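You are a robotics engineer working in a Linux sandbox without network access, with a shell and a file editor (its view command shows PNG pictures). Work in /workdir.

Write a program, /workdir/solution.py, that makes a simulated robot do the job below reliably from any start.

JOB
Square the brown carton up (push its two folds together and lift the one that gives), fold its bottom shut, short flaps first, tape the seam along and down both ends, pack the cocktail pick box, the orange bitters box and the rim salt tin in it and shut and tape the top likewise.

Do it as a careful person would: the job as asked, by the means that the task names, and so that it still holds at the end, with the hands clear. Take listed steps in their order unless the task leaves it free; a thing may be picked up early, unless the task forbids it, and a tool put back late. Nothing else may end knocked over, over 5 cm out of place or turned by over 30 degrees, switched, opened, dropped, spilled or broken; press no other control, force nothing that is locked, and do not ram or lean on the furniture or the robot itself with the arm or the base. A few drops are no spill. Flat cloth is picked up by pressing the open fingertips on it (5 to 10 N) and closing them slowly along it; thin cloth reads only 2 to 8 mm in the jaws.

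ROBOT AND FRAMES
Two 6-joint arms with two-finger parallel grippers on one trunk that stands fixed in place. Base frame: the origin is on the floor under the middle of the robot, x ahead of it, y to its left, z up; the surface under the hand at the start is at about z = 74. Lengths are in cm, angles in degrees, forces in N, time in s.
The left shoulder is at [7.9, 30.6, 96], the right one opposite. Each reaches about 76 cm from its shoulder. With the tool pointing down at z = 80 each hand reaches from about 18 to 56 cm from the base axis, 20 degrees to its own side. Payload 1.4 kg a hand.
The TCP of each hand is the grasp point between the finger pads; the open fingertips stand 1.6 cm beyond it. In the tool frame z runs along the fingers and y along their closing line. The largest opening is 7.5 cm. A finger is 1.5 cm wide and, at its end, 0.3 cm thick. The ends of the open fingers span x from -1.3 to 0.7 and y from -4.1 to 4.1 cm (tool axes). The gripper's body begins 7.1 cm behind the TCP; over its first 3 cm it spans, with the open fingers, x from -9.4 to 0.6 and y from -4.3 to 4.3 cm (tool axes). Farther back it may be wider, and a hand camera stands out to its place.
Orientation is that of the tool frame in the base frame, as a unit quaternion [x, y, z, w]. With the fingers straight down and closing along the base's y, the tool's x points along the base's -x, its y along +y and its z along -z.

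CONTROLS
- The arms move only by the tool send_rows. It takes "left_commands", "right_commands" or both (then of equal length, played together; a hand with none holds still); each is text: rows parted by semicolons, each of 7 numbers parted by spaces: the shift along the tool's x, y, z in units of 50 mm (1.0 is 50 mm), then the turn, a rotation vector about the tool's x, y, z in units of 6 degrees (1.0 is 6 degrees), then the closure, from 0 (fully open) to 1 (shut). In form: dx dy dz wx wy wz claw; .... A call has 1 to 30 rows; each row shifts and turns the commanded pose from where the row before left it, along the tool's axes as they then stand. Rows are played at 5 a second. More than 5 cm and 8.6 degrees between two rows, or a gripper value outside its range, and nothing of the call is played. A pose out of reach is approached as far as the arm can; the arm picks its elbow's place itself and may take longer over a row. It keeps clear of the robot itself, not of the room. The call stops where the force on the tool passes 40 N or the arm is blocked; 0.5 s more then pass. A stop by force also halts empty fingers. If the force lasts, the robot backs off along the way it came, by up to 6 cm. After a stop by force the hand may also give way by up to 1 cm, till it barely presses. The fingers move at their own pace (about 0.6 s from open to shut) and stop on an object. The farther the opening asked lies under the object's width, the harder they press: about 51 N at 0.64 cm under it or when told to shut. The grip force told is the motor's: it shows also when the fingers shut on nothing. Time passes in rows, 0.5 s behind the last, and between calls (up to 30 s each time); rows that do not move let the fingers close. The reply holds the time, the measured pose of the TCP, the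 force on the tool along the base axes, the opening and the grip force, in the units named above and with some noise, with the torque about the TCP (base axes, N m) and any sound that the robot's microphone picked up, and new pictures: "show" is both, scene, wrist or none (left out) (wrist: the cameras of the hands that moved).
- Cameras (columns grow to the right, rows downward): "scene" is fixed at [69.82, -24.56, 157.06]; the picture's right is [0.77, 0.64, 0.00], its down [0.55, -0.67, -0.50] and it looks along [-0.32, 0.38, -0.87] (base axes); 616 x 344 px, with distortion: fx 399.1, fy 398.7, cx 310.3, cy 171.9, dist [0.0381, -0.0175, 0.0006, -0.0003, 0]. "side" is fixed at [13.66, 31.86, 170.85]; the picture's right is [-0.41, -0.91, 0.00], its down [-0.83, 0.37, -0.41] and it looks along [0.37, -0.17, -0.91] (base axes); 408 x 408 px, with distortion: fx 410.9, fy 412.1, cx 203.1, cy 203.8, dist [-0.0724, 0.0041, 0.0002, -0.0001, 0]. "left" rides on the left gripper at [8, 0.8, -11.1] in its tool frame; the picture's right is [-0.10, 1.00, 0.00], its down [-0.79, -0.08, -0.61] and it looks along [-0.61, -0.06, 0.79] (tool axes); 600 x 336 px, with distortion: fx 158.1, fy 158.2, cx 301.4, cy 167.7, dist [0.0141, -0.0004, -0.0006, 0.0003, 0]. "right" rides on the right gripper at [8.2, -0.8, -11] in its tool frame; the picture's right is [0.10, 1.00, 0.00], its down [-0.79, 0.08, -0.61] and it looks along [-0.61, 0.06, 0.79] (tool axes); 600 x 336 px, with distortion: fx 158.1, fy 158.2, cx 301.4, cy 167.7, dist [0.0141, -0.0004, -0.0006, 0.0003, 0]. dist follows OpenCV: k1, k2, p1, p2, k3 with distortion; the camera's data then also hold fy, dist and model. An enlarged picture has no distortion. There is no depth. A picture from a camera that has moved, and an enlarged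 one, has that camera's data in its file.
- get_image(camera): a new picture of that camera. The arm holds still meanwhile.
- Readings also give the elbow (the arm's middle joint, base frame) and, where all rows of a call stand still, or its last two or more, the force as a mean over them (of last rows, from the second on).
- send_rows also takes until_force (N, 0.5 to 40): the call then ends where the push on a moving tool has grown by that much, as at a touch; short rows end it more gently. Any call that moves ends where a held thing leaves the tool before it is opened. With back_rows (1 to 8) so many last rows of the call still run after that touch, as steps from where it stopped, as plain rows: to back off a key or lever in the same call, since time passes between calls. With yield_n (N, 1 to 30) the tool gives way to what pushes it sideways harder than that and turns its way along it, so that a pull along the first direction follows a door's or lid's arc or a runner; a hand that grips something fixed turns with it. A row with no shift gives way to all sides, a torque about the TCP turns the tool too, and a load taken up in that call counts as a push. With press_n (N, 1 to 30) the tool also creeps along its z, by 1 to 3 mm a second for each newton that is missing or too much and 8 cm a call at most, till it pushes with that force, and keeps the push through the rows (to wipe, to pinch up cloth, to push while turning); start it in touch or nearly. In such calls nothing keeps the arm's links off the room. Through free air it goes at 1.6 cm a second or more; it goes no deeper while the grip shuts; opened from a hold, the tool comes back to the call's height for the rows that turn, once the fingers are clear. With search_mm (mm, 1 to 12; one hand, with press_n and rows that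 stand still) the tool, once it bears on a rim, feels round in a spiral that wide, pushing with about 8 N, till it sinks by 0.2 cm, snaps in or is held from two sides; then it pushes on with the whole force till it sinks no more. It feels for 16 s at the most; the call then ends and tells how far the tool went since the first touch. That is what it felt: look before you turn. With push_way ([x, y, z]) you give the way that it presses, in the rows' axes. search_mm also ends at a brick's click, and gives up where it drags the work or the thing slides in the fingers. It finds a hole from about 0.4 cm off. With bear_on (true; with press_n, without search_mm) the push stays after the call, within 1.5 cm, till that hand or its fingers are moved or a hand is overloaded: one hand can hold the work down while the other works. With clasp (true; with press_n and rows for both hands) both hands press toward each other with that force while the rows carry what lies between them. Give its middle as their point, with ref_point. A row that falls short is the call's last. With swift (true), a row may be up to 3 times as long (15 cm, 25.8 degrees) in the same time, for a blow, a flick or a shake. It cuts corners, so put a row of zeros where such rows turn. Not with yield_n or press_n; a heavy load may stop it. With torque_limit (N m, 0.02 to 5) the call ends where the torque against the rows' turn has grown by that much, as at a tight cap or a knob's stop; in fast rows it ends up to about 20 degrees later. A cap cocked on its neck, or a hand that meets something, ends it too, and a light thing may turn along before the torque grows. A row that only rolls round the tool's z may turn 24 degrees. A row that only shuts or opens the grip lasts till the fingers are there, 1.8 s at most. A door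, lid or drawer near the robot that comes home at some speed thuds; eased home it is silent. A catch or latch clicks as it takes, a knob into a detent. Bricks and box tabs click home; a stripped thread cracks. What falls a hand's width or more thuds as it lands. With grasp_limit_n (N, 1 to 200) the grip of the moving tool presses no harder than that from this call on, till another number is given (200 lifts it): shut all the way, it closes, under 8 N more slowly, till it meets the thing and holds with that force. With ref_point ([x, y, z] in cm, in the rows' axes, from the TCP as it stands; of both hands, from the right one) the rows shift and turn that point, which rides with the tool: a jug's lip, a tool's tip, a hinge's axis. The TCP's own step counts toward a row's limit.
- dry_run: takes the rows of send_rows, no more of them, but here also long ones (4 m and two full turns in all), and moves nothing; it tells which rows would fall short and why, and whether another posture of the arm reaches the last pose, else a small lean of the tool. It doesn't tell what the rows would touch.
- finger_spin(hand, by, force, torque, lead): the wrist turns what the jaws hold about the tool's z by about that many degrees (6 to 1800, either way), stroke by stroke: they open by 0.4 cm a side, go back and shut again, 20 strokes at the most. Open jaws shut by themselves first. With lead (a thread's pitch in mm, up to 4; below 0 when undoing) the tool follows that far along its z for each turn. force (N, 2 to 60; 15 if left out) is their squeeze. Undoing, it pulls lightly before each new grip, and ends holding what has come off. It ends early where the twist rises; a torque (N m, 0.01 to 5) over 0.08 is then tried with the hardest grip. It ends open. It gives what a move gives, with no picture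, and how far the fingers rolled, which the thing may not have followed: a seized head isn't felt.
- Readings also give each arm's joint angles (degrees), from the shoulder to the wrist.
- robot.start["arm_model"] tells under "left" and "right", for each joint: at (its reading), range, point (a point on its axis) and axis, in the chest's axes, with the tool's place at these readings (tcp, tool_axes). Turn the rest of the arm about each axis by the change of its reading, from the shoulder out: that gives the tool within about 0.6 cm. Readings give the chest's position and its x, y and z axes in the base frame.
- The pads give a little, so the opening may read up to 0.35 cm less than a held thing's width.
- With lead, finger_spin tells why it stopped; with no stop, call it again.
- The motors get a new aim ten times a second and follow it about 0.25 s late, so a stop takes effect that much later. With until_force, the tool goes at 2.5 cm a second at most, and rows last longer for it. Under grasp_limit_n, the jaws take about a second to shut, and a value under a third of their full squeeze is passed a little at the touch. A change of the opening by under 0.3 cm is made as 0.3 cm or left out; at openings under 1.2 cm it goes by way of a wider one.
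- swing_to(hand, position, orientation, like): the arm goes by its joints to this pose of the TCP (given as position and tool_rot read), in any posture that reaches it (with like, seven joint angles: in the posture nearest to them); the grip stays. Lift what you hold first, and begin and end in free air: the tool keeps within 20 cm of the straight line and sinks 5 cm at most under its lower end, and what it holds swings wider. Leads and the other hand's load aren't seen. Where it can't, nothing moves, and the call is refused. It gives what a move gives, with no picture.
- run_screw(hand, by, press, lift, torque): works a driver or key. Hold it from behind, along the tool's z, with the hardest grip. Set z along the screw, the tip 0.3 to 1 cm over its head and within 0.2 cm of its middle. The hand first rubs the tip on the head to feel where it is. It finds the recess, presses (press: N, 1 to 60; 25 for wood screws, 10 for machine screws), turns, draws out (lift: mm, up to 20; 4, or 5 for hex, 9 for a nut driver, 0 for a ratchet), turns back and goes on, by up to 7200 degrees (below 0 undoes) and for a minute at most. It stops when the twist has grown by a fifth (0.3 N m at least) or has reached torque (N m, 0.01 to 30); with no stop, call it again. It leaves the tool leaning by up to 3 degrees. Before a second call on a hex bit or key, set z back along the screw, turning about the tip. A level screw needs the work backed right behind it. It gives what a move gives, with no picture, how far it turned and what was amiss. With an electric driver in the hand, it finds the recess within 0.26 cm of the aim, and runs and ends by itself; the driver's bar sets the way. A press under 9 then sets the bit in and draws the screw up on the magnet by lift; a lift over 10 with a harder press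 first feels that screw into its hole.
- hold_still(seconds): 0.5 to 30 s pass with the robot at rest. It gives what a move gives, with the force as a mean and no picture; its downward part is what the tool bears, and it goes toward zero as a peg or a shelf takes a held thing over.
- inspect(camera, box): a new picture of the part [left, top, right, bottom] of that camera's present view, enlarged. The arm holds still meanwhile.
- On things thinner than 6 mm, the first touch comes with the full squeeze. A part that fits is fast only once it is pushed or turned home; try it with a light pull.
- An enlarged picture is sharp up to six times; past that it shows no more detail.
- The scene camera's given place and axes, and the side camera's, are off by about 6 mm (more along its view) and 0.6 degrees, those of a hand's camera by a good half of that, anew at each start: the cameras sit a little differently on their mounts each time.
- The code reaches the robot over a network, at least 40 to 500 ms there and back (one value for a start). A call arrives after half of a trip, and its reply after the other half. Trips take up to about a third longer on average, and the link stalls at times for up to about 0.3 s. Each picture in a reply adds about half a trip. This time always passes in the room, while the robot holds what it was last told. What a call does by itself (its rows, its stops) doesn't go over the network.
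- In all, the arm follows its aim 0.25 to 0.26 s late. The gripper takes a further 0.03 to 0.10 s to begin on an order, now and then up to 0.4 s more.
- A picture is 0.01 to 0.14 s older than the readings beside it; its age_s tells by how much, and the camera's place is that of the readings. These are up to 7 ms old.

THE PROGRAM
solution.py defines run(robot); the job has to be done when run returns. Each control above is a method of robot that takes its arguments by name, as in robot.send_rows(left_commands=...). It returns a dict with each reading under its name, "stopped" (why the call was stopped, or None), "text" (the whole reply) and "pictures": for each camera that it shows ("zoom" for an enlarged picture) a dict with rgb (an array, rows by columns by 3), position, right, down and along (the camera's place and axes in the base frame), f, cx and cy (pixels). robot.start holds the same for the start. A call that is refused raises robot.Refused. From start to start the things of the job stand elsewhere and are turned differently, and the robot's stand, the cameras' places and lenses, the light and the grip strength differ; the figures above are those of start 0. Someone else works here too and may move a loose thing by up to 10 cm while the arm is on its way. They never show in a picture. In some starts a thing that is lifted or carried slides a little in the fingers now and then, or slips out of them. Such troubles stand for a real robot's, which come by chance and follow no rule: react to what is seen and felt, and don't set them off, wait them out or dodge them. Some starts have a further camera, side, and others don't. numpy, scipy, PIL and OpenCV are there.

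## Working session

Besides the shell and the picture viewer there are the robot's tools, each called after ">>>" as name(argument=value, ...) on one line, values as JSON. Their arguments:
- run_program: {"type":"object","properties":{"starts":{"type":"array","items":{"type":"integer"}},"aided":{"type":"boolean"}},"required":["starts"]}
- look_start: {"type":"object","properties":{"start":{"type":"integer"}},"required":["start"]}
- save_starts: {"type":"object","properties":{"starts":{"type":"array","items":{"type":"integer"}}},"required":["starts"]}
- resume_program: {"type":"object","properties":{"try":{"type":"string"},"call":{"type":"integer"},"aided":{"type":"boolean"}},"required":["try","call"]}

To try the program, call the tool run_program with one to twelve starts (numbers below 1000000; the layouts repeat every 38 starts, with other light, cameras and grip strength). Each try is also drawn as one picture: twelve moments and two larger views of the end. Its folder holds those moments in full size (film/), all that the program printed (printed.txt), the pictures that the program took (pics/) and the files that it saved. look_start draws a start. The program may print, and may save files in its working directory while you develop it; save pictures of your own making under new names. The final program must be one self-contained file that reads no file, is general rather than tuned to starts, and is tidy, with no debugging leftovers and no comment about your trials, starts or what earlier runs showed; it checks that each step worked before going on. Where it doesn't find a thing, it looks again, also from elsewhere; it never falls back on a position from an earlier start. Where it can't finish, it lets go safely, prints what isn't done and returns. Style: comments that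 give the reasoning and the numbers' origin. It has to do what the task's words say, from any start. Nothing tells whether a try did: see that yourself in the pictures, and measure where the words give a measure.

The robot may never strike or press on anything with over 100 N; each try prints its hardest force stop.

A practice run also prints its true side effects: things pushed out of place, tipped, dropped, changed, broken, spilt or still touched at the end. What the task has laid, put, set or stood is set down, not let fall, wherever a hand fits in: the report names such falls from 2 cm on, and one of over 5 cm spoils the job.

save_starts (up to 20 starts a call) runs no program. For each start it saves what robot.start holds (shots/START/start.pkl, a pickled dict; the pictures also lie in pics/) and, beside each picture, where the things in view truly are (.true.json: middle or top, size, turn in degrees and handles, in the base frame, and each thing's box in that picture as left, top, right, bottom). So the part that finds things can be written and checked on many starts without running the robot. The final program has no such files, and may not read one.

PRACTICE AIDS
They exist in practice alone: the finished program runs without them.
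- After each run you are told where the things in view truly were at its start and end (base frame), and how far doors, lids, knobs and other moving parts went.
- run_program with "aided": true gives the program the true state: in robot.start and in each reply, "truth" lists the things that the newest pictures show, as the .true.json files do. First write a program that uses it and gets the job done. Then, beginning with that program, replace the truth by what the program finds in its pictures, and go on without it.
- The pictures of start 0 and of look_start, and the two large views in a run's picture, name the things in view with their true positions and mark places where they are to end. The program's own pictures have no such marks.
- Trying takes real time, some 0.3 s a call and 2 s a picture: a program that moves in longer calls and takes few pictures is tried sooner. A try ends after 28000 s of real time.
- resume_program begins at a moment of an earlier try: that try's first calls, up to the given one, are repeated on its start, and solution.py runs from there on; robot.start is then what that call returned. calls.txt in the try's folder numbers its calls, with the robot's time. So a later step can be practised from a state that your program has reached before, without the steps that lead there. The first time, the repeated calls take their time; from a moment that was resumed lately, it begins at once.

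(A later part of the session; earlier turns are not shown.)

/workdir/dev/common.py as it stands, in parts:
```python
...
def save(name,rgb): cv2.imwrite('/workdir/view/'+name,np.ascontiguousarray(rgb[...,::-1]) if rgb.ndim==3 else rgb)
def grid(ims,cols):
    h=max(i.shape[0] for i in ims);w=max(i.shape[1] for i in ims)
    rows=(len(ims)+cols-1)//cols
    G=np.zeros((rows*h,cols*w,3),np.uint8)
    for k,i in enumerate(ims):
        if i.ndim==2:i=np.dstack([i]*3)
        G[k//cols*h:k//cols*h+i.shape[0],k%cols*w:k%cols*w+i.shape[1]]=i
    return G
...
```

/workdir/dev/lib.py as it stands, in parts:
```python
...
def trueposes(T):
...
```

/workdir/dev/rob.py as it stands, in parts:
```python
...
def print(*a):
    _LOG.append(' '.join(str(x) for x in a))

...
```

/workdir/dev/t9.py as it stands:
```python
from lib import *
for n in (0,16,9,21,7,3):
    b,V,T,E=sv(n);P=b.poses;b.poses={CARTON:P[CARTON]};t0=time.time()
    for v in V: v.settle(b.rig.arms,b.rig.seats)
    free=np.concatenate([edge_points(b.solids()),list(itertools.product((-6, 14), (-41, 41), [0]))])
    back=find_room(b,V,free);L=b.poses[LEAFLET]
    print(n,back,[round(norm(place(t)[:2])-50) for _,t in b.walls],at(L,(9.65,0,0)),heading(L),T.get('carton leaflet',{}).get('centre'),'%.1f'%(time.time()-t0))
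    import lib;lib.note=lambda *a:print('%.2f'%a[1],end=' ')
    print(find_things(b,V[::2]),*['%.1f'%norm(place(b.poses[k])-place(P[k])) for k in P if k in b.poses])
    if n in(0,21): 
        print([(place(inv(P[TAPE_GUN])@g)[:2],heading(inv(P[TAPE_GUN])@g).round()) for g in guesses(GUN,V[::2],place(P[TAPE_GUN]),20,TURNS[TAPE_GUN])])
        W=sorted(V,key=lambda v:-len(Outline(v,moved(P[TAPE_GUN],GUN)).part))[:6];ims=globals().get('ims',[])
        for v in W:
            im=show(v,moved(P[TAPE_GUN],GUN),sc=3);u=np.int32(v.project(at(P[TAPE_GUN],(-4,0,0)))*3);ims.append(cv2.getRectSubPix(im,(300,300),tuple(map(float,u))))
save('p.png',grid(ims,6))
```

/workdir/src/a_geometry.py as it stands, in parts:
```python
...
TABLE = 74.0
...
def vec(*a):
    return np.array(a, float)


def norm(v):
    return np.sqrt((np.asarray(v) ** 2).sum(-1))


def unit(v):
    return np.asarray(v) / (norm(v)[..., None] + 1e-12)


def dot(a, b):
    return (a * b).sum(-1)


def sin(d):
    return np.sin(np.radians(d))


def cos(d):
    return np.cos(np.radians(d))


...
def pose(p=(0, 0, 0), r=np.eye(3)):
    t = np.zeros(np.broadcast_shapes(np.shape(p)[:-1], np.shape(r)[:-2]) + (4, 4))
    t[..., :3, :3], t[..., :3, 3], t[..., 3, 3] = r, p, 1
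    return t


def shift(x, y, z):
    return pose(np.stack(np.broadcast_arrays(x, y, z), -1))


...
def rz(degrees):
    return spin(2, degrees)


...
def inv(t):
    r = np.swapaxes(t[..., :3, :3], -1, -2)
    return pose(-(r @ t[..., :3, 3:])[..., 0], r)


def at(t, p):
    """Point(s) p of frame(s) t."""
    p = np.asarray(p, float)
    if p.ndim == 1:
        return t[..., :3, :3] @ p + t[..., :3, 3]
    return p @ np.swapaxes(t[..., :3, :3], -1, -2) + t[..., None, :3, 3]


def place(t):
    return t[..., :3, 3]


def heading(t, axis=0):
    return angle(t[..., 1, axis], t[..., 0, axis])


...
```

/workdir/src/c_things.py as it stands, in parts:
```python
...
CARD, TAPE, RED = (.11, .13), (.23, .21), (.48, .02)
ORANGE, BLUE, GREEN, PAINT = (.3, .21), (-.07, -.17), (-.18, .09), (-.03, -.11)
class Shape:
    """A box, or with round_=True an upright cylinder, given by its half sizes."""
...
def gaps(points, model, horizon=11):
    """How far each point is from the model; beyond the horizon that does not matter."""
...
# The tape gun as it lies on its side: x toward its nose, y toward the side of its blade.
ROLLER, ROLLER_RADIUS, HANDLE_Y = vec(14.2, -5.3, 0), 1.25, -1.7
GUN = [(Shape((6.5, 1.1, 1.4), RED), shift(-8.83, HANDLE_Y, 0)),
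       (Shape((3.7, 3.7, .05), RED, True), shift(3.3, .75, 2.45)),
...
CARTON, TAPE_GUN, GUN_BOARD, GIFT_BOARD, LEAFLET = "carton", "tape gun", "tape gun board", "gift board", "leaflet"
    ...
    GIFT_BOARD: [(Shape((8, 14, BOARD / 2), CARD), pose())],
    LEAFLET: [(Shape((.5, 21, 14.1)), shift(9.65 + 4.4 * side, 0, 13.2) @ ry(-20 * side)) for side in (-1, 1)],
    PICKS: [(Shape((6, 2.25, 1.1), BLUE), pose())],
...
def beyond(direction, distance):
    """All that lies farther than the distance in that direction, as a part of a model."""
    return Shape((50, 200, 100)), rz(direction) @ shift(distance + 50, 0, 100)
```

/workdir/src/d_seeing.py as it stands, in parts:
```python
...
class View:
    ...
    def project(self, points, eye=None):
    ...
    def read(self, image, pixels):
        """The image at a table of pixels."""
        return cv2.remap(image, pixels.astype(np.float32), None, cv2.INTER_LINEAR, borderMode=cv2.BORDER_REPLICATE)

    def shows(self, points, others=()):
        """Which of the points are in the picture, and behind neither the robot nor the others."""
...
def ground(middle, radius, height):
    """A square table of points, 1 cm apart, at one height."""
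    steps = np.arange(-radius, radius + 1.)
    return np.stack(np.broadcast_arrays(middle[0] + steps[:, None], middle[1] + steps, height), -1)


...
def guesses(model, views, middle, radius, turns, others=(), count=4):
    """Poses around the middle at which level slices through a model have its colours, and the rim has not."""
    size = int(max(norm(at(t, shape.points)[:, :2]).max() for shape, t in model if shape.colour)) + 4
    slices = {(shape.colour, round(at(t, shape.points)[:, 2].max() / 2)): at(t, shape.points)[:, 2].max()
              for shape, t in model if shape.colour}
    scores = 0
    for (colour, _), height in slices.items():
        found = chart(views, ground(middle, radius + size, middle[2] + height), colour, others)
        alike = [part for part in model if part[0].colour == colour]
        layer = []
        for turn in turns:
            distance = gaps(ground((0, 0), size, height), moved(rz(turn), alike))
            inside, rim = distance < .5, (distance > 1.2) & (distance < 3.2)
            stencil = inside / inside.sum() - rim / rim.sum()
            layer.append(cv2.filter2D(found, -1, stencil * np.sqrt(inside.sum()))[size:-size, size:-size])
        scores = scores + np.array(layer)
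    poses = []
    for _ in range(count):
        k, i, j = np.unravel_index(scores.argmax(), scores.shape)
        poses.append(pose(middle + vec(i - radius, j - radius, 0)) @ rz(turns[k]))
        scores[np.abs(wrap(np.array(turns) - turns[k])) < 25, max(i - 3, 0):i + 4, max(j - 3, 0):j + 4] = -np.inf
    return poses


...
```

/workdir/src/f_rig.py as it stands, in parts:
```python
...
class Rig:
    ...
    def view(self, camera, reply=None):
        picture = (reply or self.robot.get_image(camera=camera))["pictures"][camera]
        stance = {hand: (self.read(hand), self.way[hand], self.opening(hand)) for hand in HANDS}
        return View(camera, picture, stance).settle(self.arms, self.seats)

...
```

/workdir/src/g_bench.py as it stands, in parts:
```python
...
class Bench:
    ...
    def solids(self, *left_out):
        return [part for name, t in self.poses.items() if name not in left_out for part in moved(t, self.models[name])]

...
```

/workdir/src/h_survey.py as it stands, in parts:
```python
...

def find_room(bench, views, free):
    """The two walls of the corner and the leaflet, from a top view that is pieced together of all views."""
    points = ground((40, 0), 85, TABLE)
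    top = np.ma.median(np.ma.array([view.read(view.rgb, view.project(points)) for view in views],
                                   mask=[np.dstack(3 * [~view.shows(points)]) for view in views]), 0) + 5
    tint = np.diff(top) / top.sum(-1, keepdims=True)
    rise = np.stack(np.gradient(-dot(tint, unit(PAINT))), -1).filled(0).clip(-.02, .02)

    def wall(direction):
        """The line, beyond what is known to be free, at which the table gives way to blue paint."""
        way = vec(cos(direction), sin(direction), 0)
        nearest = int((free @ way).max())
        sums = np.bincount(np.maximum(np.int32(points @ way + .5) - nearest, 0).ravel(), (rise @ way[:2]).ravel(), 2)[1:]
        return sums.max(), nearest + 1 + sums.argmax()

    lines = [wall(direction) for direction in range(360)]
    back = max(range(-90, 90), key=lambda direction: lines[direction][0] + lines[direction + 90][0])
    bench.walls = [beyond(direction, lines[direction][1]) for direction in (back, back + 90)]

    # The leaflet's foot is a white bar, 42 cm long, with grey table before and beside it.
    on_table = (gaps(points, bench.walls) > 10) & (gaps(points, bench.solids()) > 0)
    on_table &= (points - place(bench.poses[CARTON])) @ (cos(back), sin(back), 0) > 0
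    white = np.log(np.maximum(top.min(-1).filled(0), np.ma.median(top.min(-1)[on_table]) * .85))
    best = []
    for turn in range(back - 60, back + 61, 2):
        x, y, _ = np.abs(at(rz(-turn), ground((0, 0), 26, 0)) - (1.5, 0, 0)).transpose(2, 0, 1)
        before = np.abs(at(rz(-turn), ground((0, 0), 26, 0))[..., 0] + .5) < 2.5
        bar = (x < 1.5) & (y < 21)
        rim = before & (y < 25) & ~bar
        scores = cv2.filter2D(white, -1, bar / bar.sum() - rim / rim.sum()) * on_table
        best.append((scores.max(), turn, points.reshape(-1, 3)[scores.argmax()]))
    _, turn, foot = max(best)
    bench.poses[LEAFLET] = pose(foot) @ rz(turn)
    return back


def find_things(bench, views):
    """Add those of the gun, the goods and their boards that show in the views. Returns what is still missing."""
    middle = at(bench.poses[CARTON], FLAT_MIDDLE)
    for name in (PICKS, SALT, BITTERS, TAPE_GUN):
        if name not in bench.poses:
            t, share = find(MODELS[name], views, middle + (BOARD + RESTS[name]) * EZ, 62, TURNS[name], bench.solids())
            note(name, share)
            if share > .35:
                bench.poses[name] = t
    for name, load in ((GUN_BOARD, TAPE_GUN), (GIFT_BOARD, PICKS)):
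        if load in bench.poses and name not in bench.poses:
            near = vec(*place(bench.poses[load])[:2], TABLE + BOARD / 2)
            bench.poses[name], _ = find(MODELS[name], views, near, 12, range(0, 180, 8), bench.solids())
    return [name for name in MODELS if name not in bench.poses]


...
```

View /workdir/view/p.png

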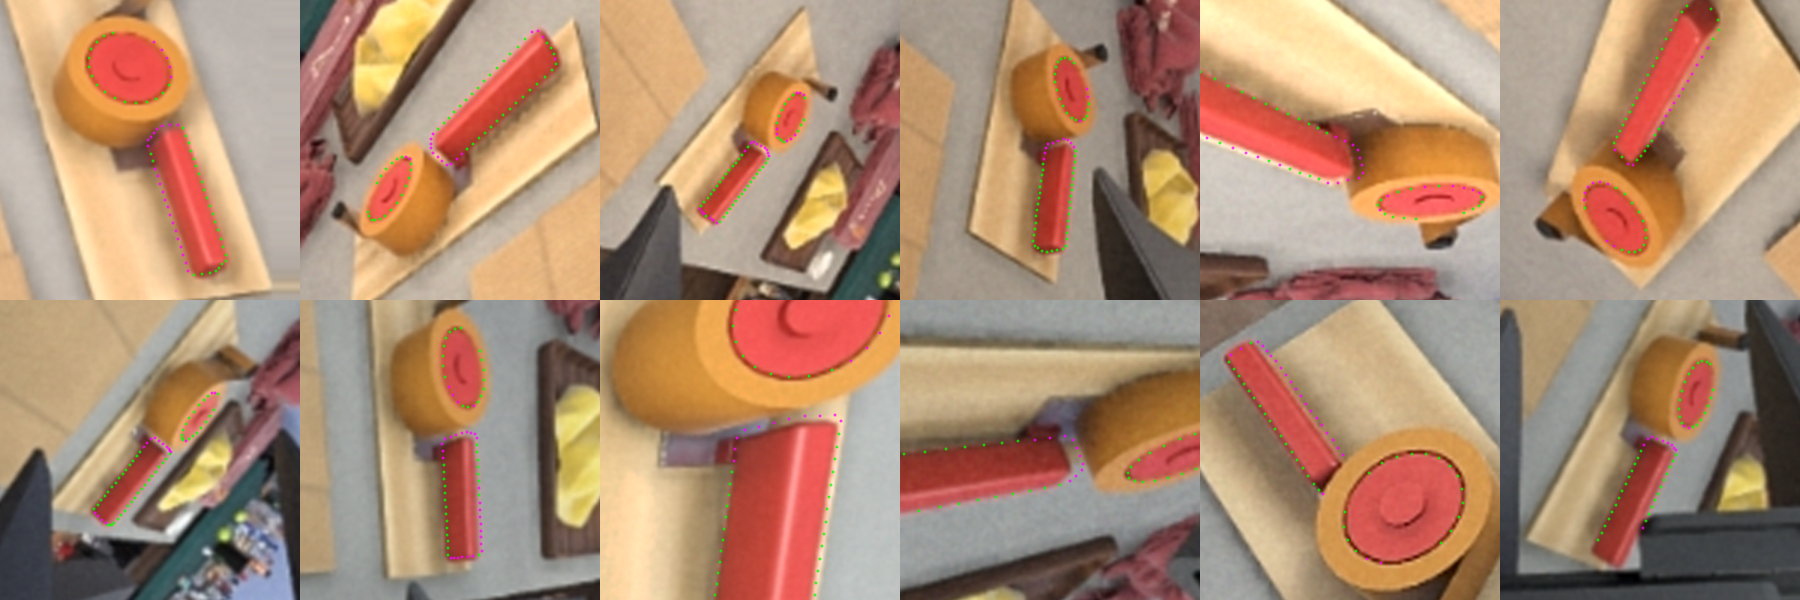

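```bash
cd /workdir; python3 - <<'E'
s=open('src/h_survey.py').read()
s=s.replace('''    top = np.ma.median(np.ma.array([view.read(view.rgb, view.project(points)) for view in views],
                                   mask=[np.dstack(3 * [~view.shows(points)]) for view in views]), 0) + 5
''','''    seen = np.array([view.shows(points) for view in views])
    colours = [view.read(view.rgb, view.project(points)) for view in views]
    top = np.ma.median(np.ma.array(colours, mask=np.stack(3 * [~seen | (seen.sum(0) < 4)], -1)), 0) + 5
''').replace("@ (cos(back), sin(back), 0) > 0","@ (cos(back), sin(back), 0) > 10").replace('pose(foot) @ rz(turn)','pose(foot) @ rz(turn) @ shift(-1.5, 0, 0)  # its lowest strip lies in shadow')
s=s.replace("x, y, _ = np.abs(at(rz(-turn), ground((0, 0), 26, 0)) - (1.5, 0, 0)).transpose(2, 0, 1)","x, y, _ = at(rz(-turn), ground((0, 0), 26, 0)).transpose(2, 0, 1)")
s=s.replace('''        before = np.abs(at(rz(-turn), ground((0, 0), 26, 0))[..., 0] + .5) < 2.5
        bar = (x < 1.5) & (y < 21)
        rim = before & (y < 25) & ~bar
''','''        bar = (x > 0) & (x < 3) & (np.abs(y) < 22)
        rim = (x > -3) & (x < 2) & (np.abs(y) < 26) & ~bar
''')
open('src/h_survey.py','w').write(s)
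s=open('src/d_seeing.py').read().replace('[:, 2].max() / 2))','[:, 2].max()))');open('src/d_seeing.py','w').write(s)
s=open('src/c_things.py').read().replace('(Shape((6.5, 1.1, 1.4), RED), shift(-8.83, HANDLE_Y, 0))','(Shape((6, 1.05, 1.4), RED), shift(-9.3, HANDLE_Y, 0))').replace('Shape((.5, 21, 14.1))','Shape((.5, 22, 14.1))');open('src/c_things.py','w').write(s)
E
cd dev; sed -i '/if n in(0,21)/,$d' t9.py; cat >> t9.py <<'E'
    if n in(0,21,7):
        G=b.poses[TAPE_GUN];ims=globals().get('ims',[]);print(inv(E@trueposes(T)[TAPE_GUN])[:2]@G[:,3],heading(inv(E@trueposes(T)[TAPE_GUN])@G))
        for z in (2.5,0):
            X,Y=np.meshgrid(np.arange(6,18,.04),np.arange(4,-8,-.04));Pn=at(G,np.dstack([X,Y,0*X+z]));R=at(G,ROLLER)
            W=sorted([v for v in V if v.shows(R[None])[0]],key=lambda v:norm(R-place(v.eye))/v.focus[0])[:7]
            if z==0: W=[max(W,key=lambda v:unit(place(v.eye)-R)[2])]
            im=np.mean([v.read(v.rgb,v.project(Pn)) for v in W],0).clip(0,255).astype(np.uint8);im[::25,::25]=(0,255,255)
            cv2.circle(im,(int((ROLLER[0]-6)*25),int((4-ROLLER[1])*25)),int(1.25*25),(0,255,0));ims.append(im)
save('p.png',grid(ims,6))
E
python3 t9.py
```

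```text
0 0 [102, 64] [72.75 10.52 74.  ] 18.0 [73.6, 11.8, 87.3] 0.8
0.81 0.70 0.63 0.72 [] 0.0 0.0 0.1 0.1 0.0 0.0 0.1
[0.63 0.07] 0.070475532801529
16 -45 [52, 107] [66.7  34.74 74.  ] -63.0 [60.3, 61.3, 87.3] 0.8
0.53 0.65 0.35 0.65 ['orange bitters box'] 0.0 0.1 0.1 0.1 0.0 0.6
9 -46 [44, 56] [-37.09 -83.03  74.  ] 14.0 [50.1, -49.7, 87.3] 0.7
0.86 0.50 0.71 0.70 [] 0.0 0.1 0.1 0.1 0.0 0.0 0.2
21 1 [97, 64] [77.15  5.86 74.  ] -1.0 [76.8, 4.8, 87.3] 0.8
0.66 0.55 0.68 0.74 [] 0.0 0.1 0.1 0.1 0.1 0.0 0.1
[0.49 0.09] 0.4099440032572288
7 0 [103, 65] [83.75 -0.48 74.  ] 18.0 [83.4, 0.7, 87.3] 0.8
0.69 0.53 0.67 0.75 [] 0.0 0.3 0.1 0.1 0.0 0.1 0.2
[0.3  0.08] -0.6347510183893337
3 -45 [59, 59] [ 38.35 -42.15  74.  ] -49.00000000000001 [56.0, -53.5, 87.3] 0.8
0.76 0.64 0.73 0.50 [] 0.0 0.2 0.1 0.1 0.0 0.1 0.3/workdir/src/h_survey.py:125: RuntimeWarning: divide by zero encountered in log
  white = np.log(np.maximum(top.min(-1).filled(0), np.ma.median(top.min(-1)[on_table]) * .85))
```

View /workdir/view/p.png

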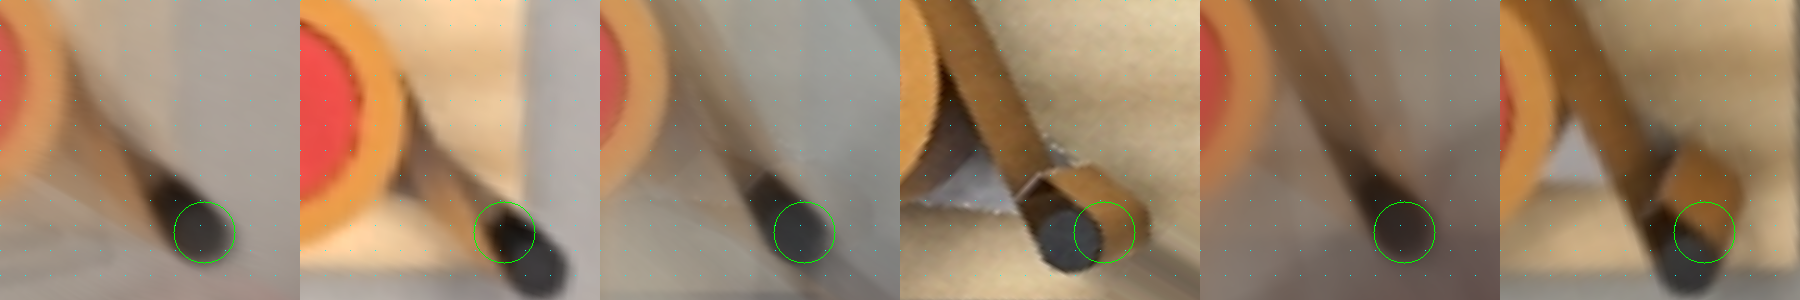

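```bash
cd /workdir; python3 - <<'E'
s=open('src/h_survey.py').read()
a=s.index('def find_room');b=s.index('def find_things')
s=s[:a]+'''def top_view(views, points):
    """The median colour that the views show at the points (0 where none does), and how many do."""
    seen = np.array([view.shows(points) for view in views])
    colours = np.sort([view.read(view.rgb, view.project(points)) for view in views] * seen[..., None], 0)
    count = seen.sum(0)
    return np.take_along_axis(colours, -1 - count[None, ..., None] // 2, 0)[0] + 5, count


def find_room(bench, views, free):
    """Find the two walls of the table's corner and the leaflet. Returns the direction toward the back wall."""
    points = ground((40, 0), 85, TABLE)
    top, count = top_view(views, points)
    paint = np.where(count > 0, -dot(np.diff(top), unit(PAINT)) / top.sum(-1), np.nan)
    rise = np.nan_to_num(np.stack(np.gradient(paint), -1)).clip(-.02, .02)

    def wall(direction):
        """The line, beyond what is known to be free, at which the table gives way to blue paint."""
        way = vec(cos(direction), sin(direction), 0)
        nearest = int((free @ way).max())
        sums = np.bincount(np.maximum(np.int32(points @ way + .5) - nearest, 0).ravel(), (rise @ way[:2]).ravel(), 2)[1:]
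        return sums.max(), nearest + 1 + sums.argmax()

    lines, ahead = [wall(direction) for direction in range(360)], int(heading(bench.poses[CARTON]))
    back = max(range(ahead - 55, ahead + 56), key=lambda direction: lines[direction][0] + lines[direction + 90][0])
    bench.walls = [beyond(direction, lines[direction][1]) for direction in (back, back + 90)]

    # The leaflet's foot is a white bar, 44 cm long, with grey table before it and at both its ends.
    white = np.log(top.min(-1))
    known = np.float64((count > 2) & (gaps(points, bench.solids()) > 1.5))
    possible = (gaps(points, bench.walls) > 10) & (at(rz(-back), points - place(bench.poses[CARTON]))[..., 0] > 10)

    def mean(patch):
        patch = patch / patch.sum()
        weight = cv2.filter2D(known, -1, patch)
        return np.where(weight > .3, cv2.filter2D(white * known, -1, patch) / (weight + 1e-3), np.nan)

    best = []
    for turn in range(back - 60, back + 61, 2):
        x, y, _ = at(rz(-turn), ground((0, 0), 28, 0)).transpose(2, 0, 1)
        before = mean((np.abs(x + 2) < 1.5) & (np.abs(y) < 22))
        ends = [mean((np.abs(x) < 2) & (np.abs(y - end) < 2)) for end in (-25.5, 25.5)]
        halves = [mean((np.abs(x - 1.5) < 1.5) & (np.abs(y - half) < 11)) for half in (-11, 11)]
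        scores = np.where(possible, np.nan_to_num(np.minimum(*halves) - .7 * before - .3 * np.fmax(*ends)), 0)
        best.append((scores.max(), turn, points.reshape(-1, 3)[scores.argmax()]))
    _, turn, foot = max(best)
    bench.poses[LEAFLET] = pose(foot) @ rz(turn) @ shift(-1, 0, 0)  # its lowest strip lies in shadow
    return back


'''+s[b:]
s=s.replace('share > .35','share > .3')
open('src/h_survey.py','w').write(s)
s=open('src/c_things.py').read().replace('vec(14.2, -5.3, 0), 1.25','vec(14.05, -5.2, 0), 1.2');open('src/c_things.py','w').write(s)
E
cd dev; sed -i '/import lib;/,$d' t9.py; python3 t9.py
```

```text
0 0 [102, 64] [ 67.65 -71.    74.  ] 0.0 [73.6, 11.8, 87.3] 2.0
16 45 [107, 54] [57.44 30.72 74.  ] 51.0 [60.3, 61.3, 87.3] 1.9
9 -44 [45, 55] [-36.69 -82.62  74.  ] 16.0 [50.1, -49.7, 87.3] 1.9
21 0 [49, 65] [-40.67 -77.51  74.  ] 59.99999999999999 [76.8, 4.8, 87.3] 2.2
7 0 [103, 65] [ 68.49 -36.67  74.  ] 29.999999999999996 [83.4, 0.7, 87.3] 2.1
3 -45 [59, 59] [ 36.72 -44.44  74.  ] -39.0 [56.0, -53.5, 87.3] 2.2
```

```bash
cd /workdir; ls dev src; wc src/*
```

```text
dev:
B
F
L
build.py
cal0.py
cal1.py
cal2.py
cal3.py
cal4.py
chk.py
col.py
common.py
e1.py
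e10.py
e11.py
e12.py
e13.py
e14.py
e14h.txt
e15.py
e16.py
e2.py
e3.py
e4.py
e5.py
e6.py
e7.py
e8.py
e9.py
hook.py
kin.py
lay.py
lib.py
ov.py
pics.py
rob.py
s1.py
s2.py
src_old
t0.py
t1.py
t2.py
t3.py
t4.py
t5.py
t6.py
t7.py
t8.py
t9.py
x1.py
y1.py

src:
a_geometry.py
b_arms.py
c_things.py
d_seeing.py
e_paths.py
f_rig.py
g_bench.py
h_survey.py
  120   369  2642 src/a_geometry.py
  120   945  6112 src/b_arms.py
  141  1017  6942 src/c_things.py
  224  1526 11732 src/d_seeing.py
   70   375  2784 src/e_paths.py
  102   588  5198 src/f_rig.py
   38   180  1623 src/g_bench.py
  203  1365 10445 src/h_survey.py
 1018  6365 47478 total
```

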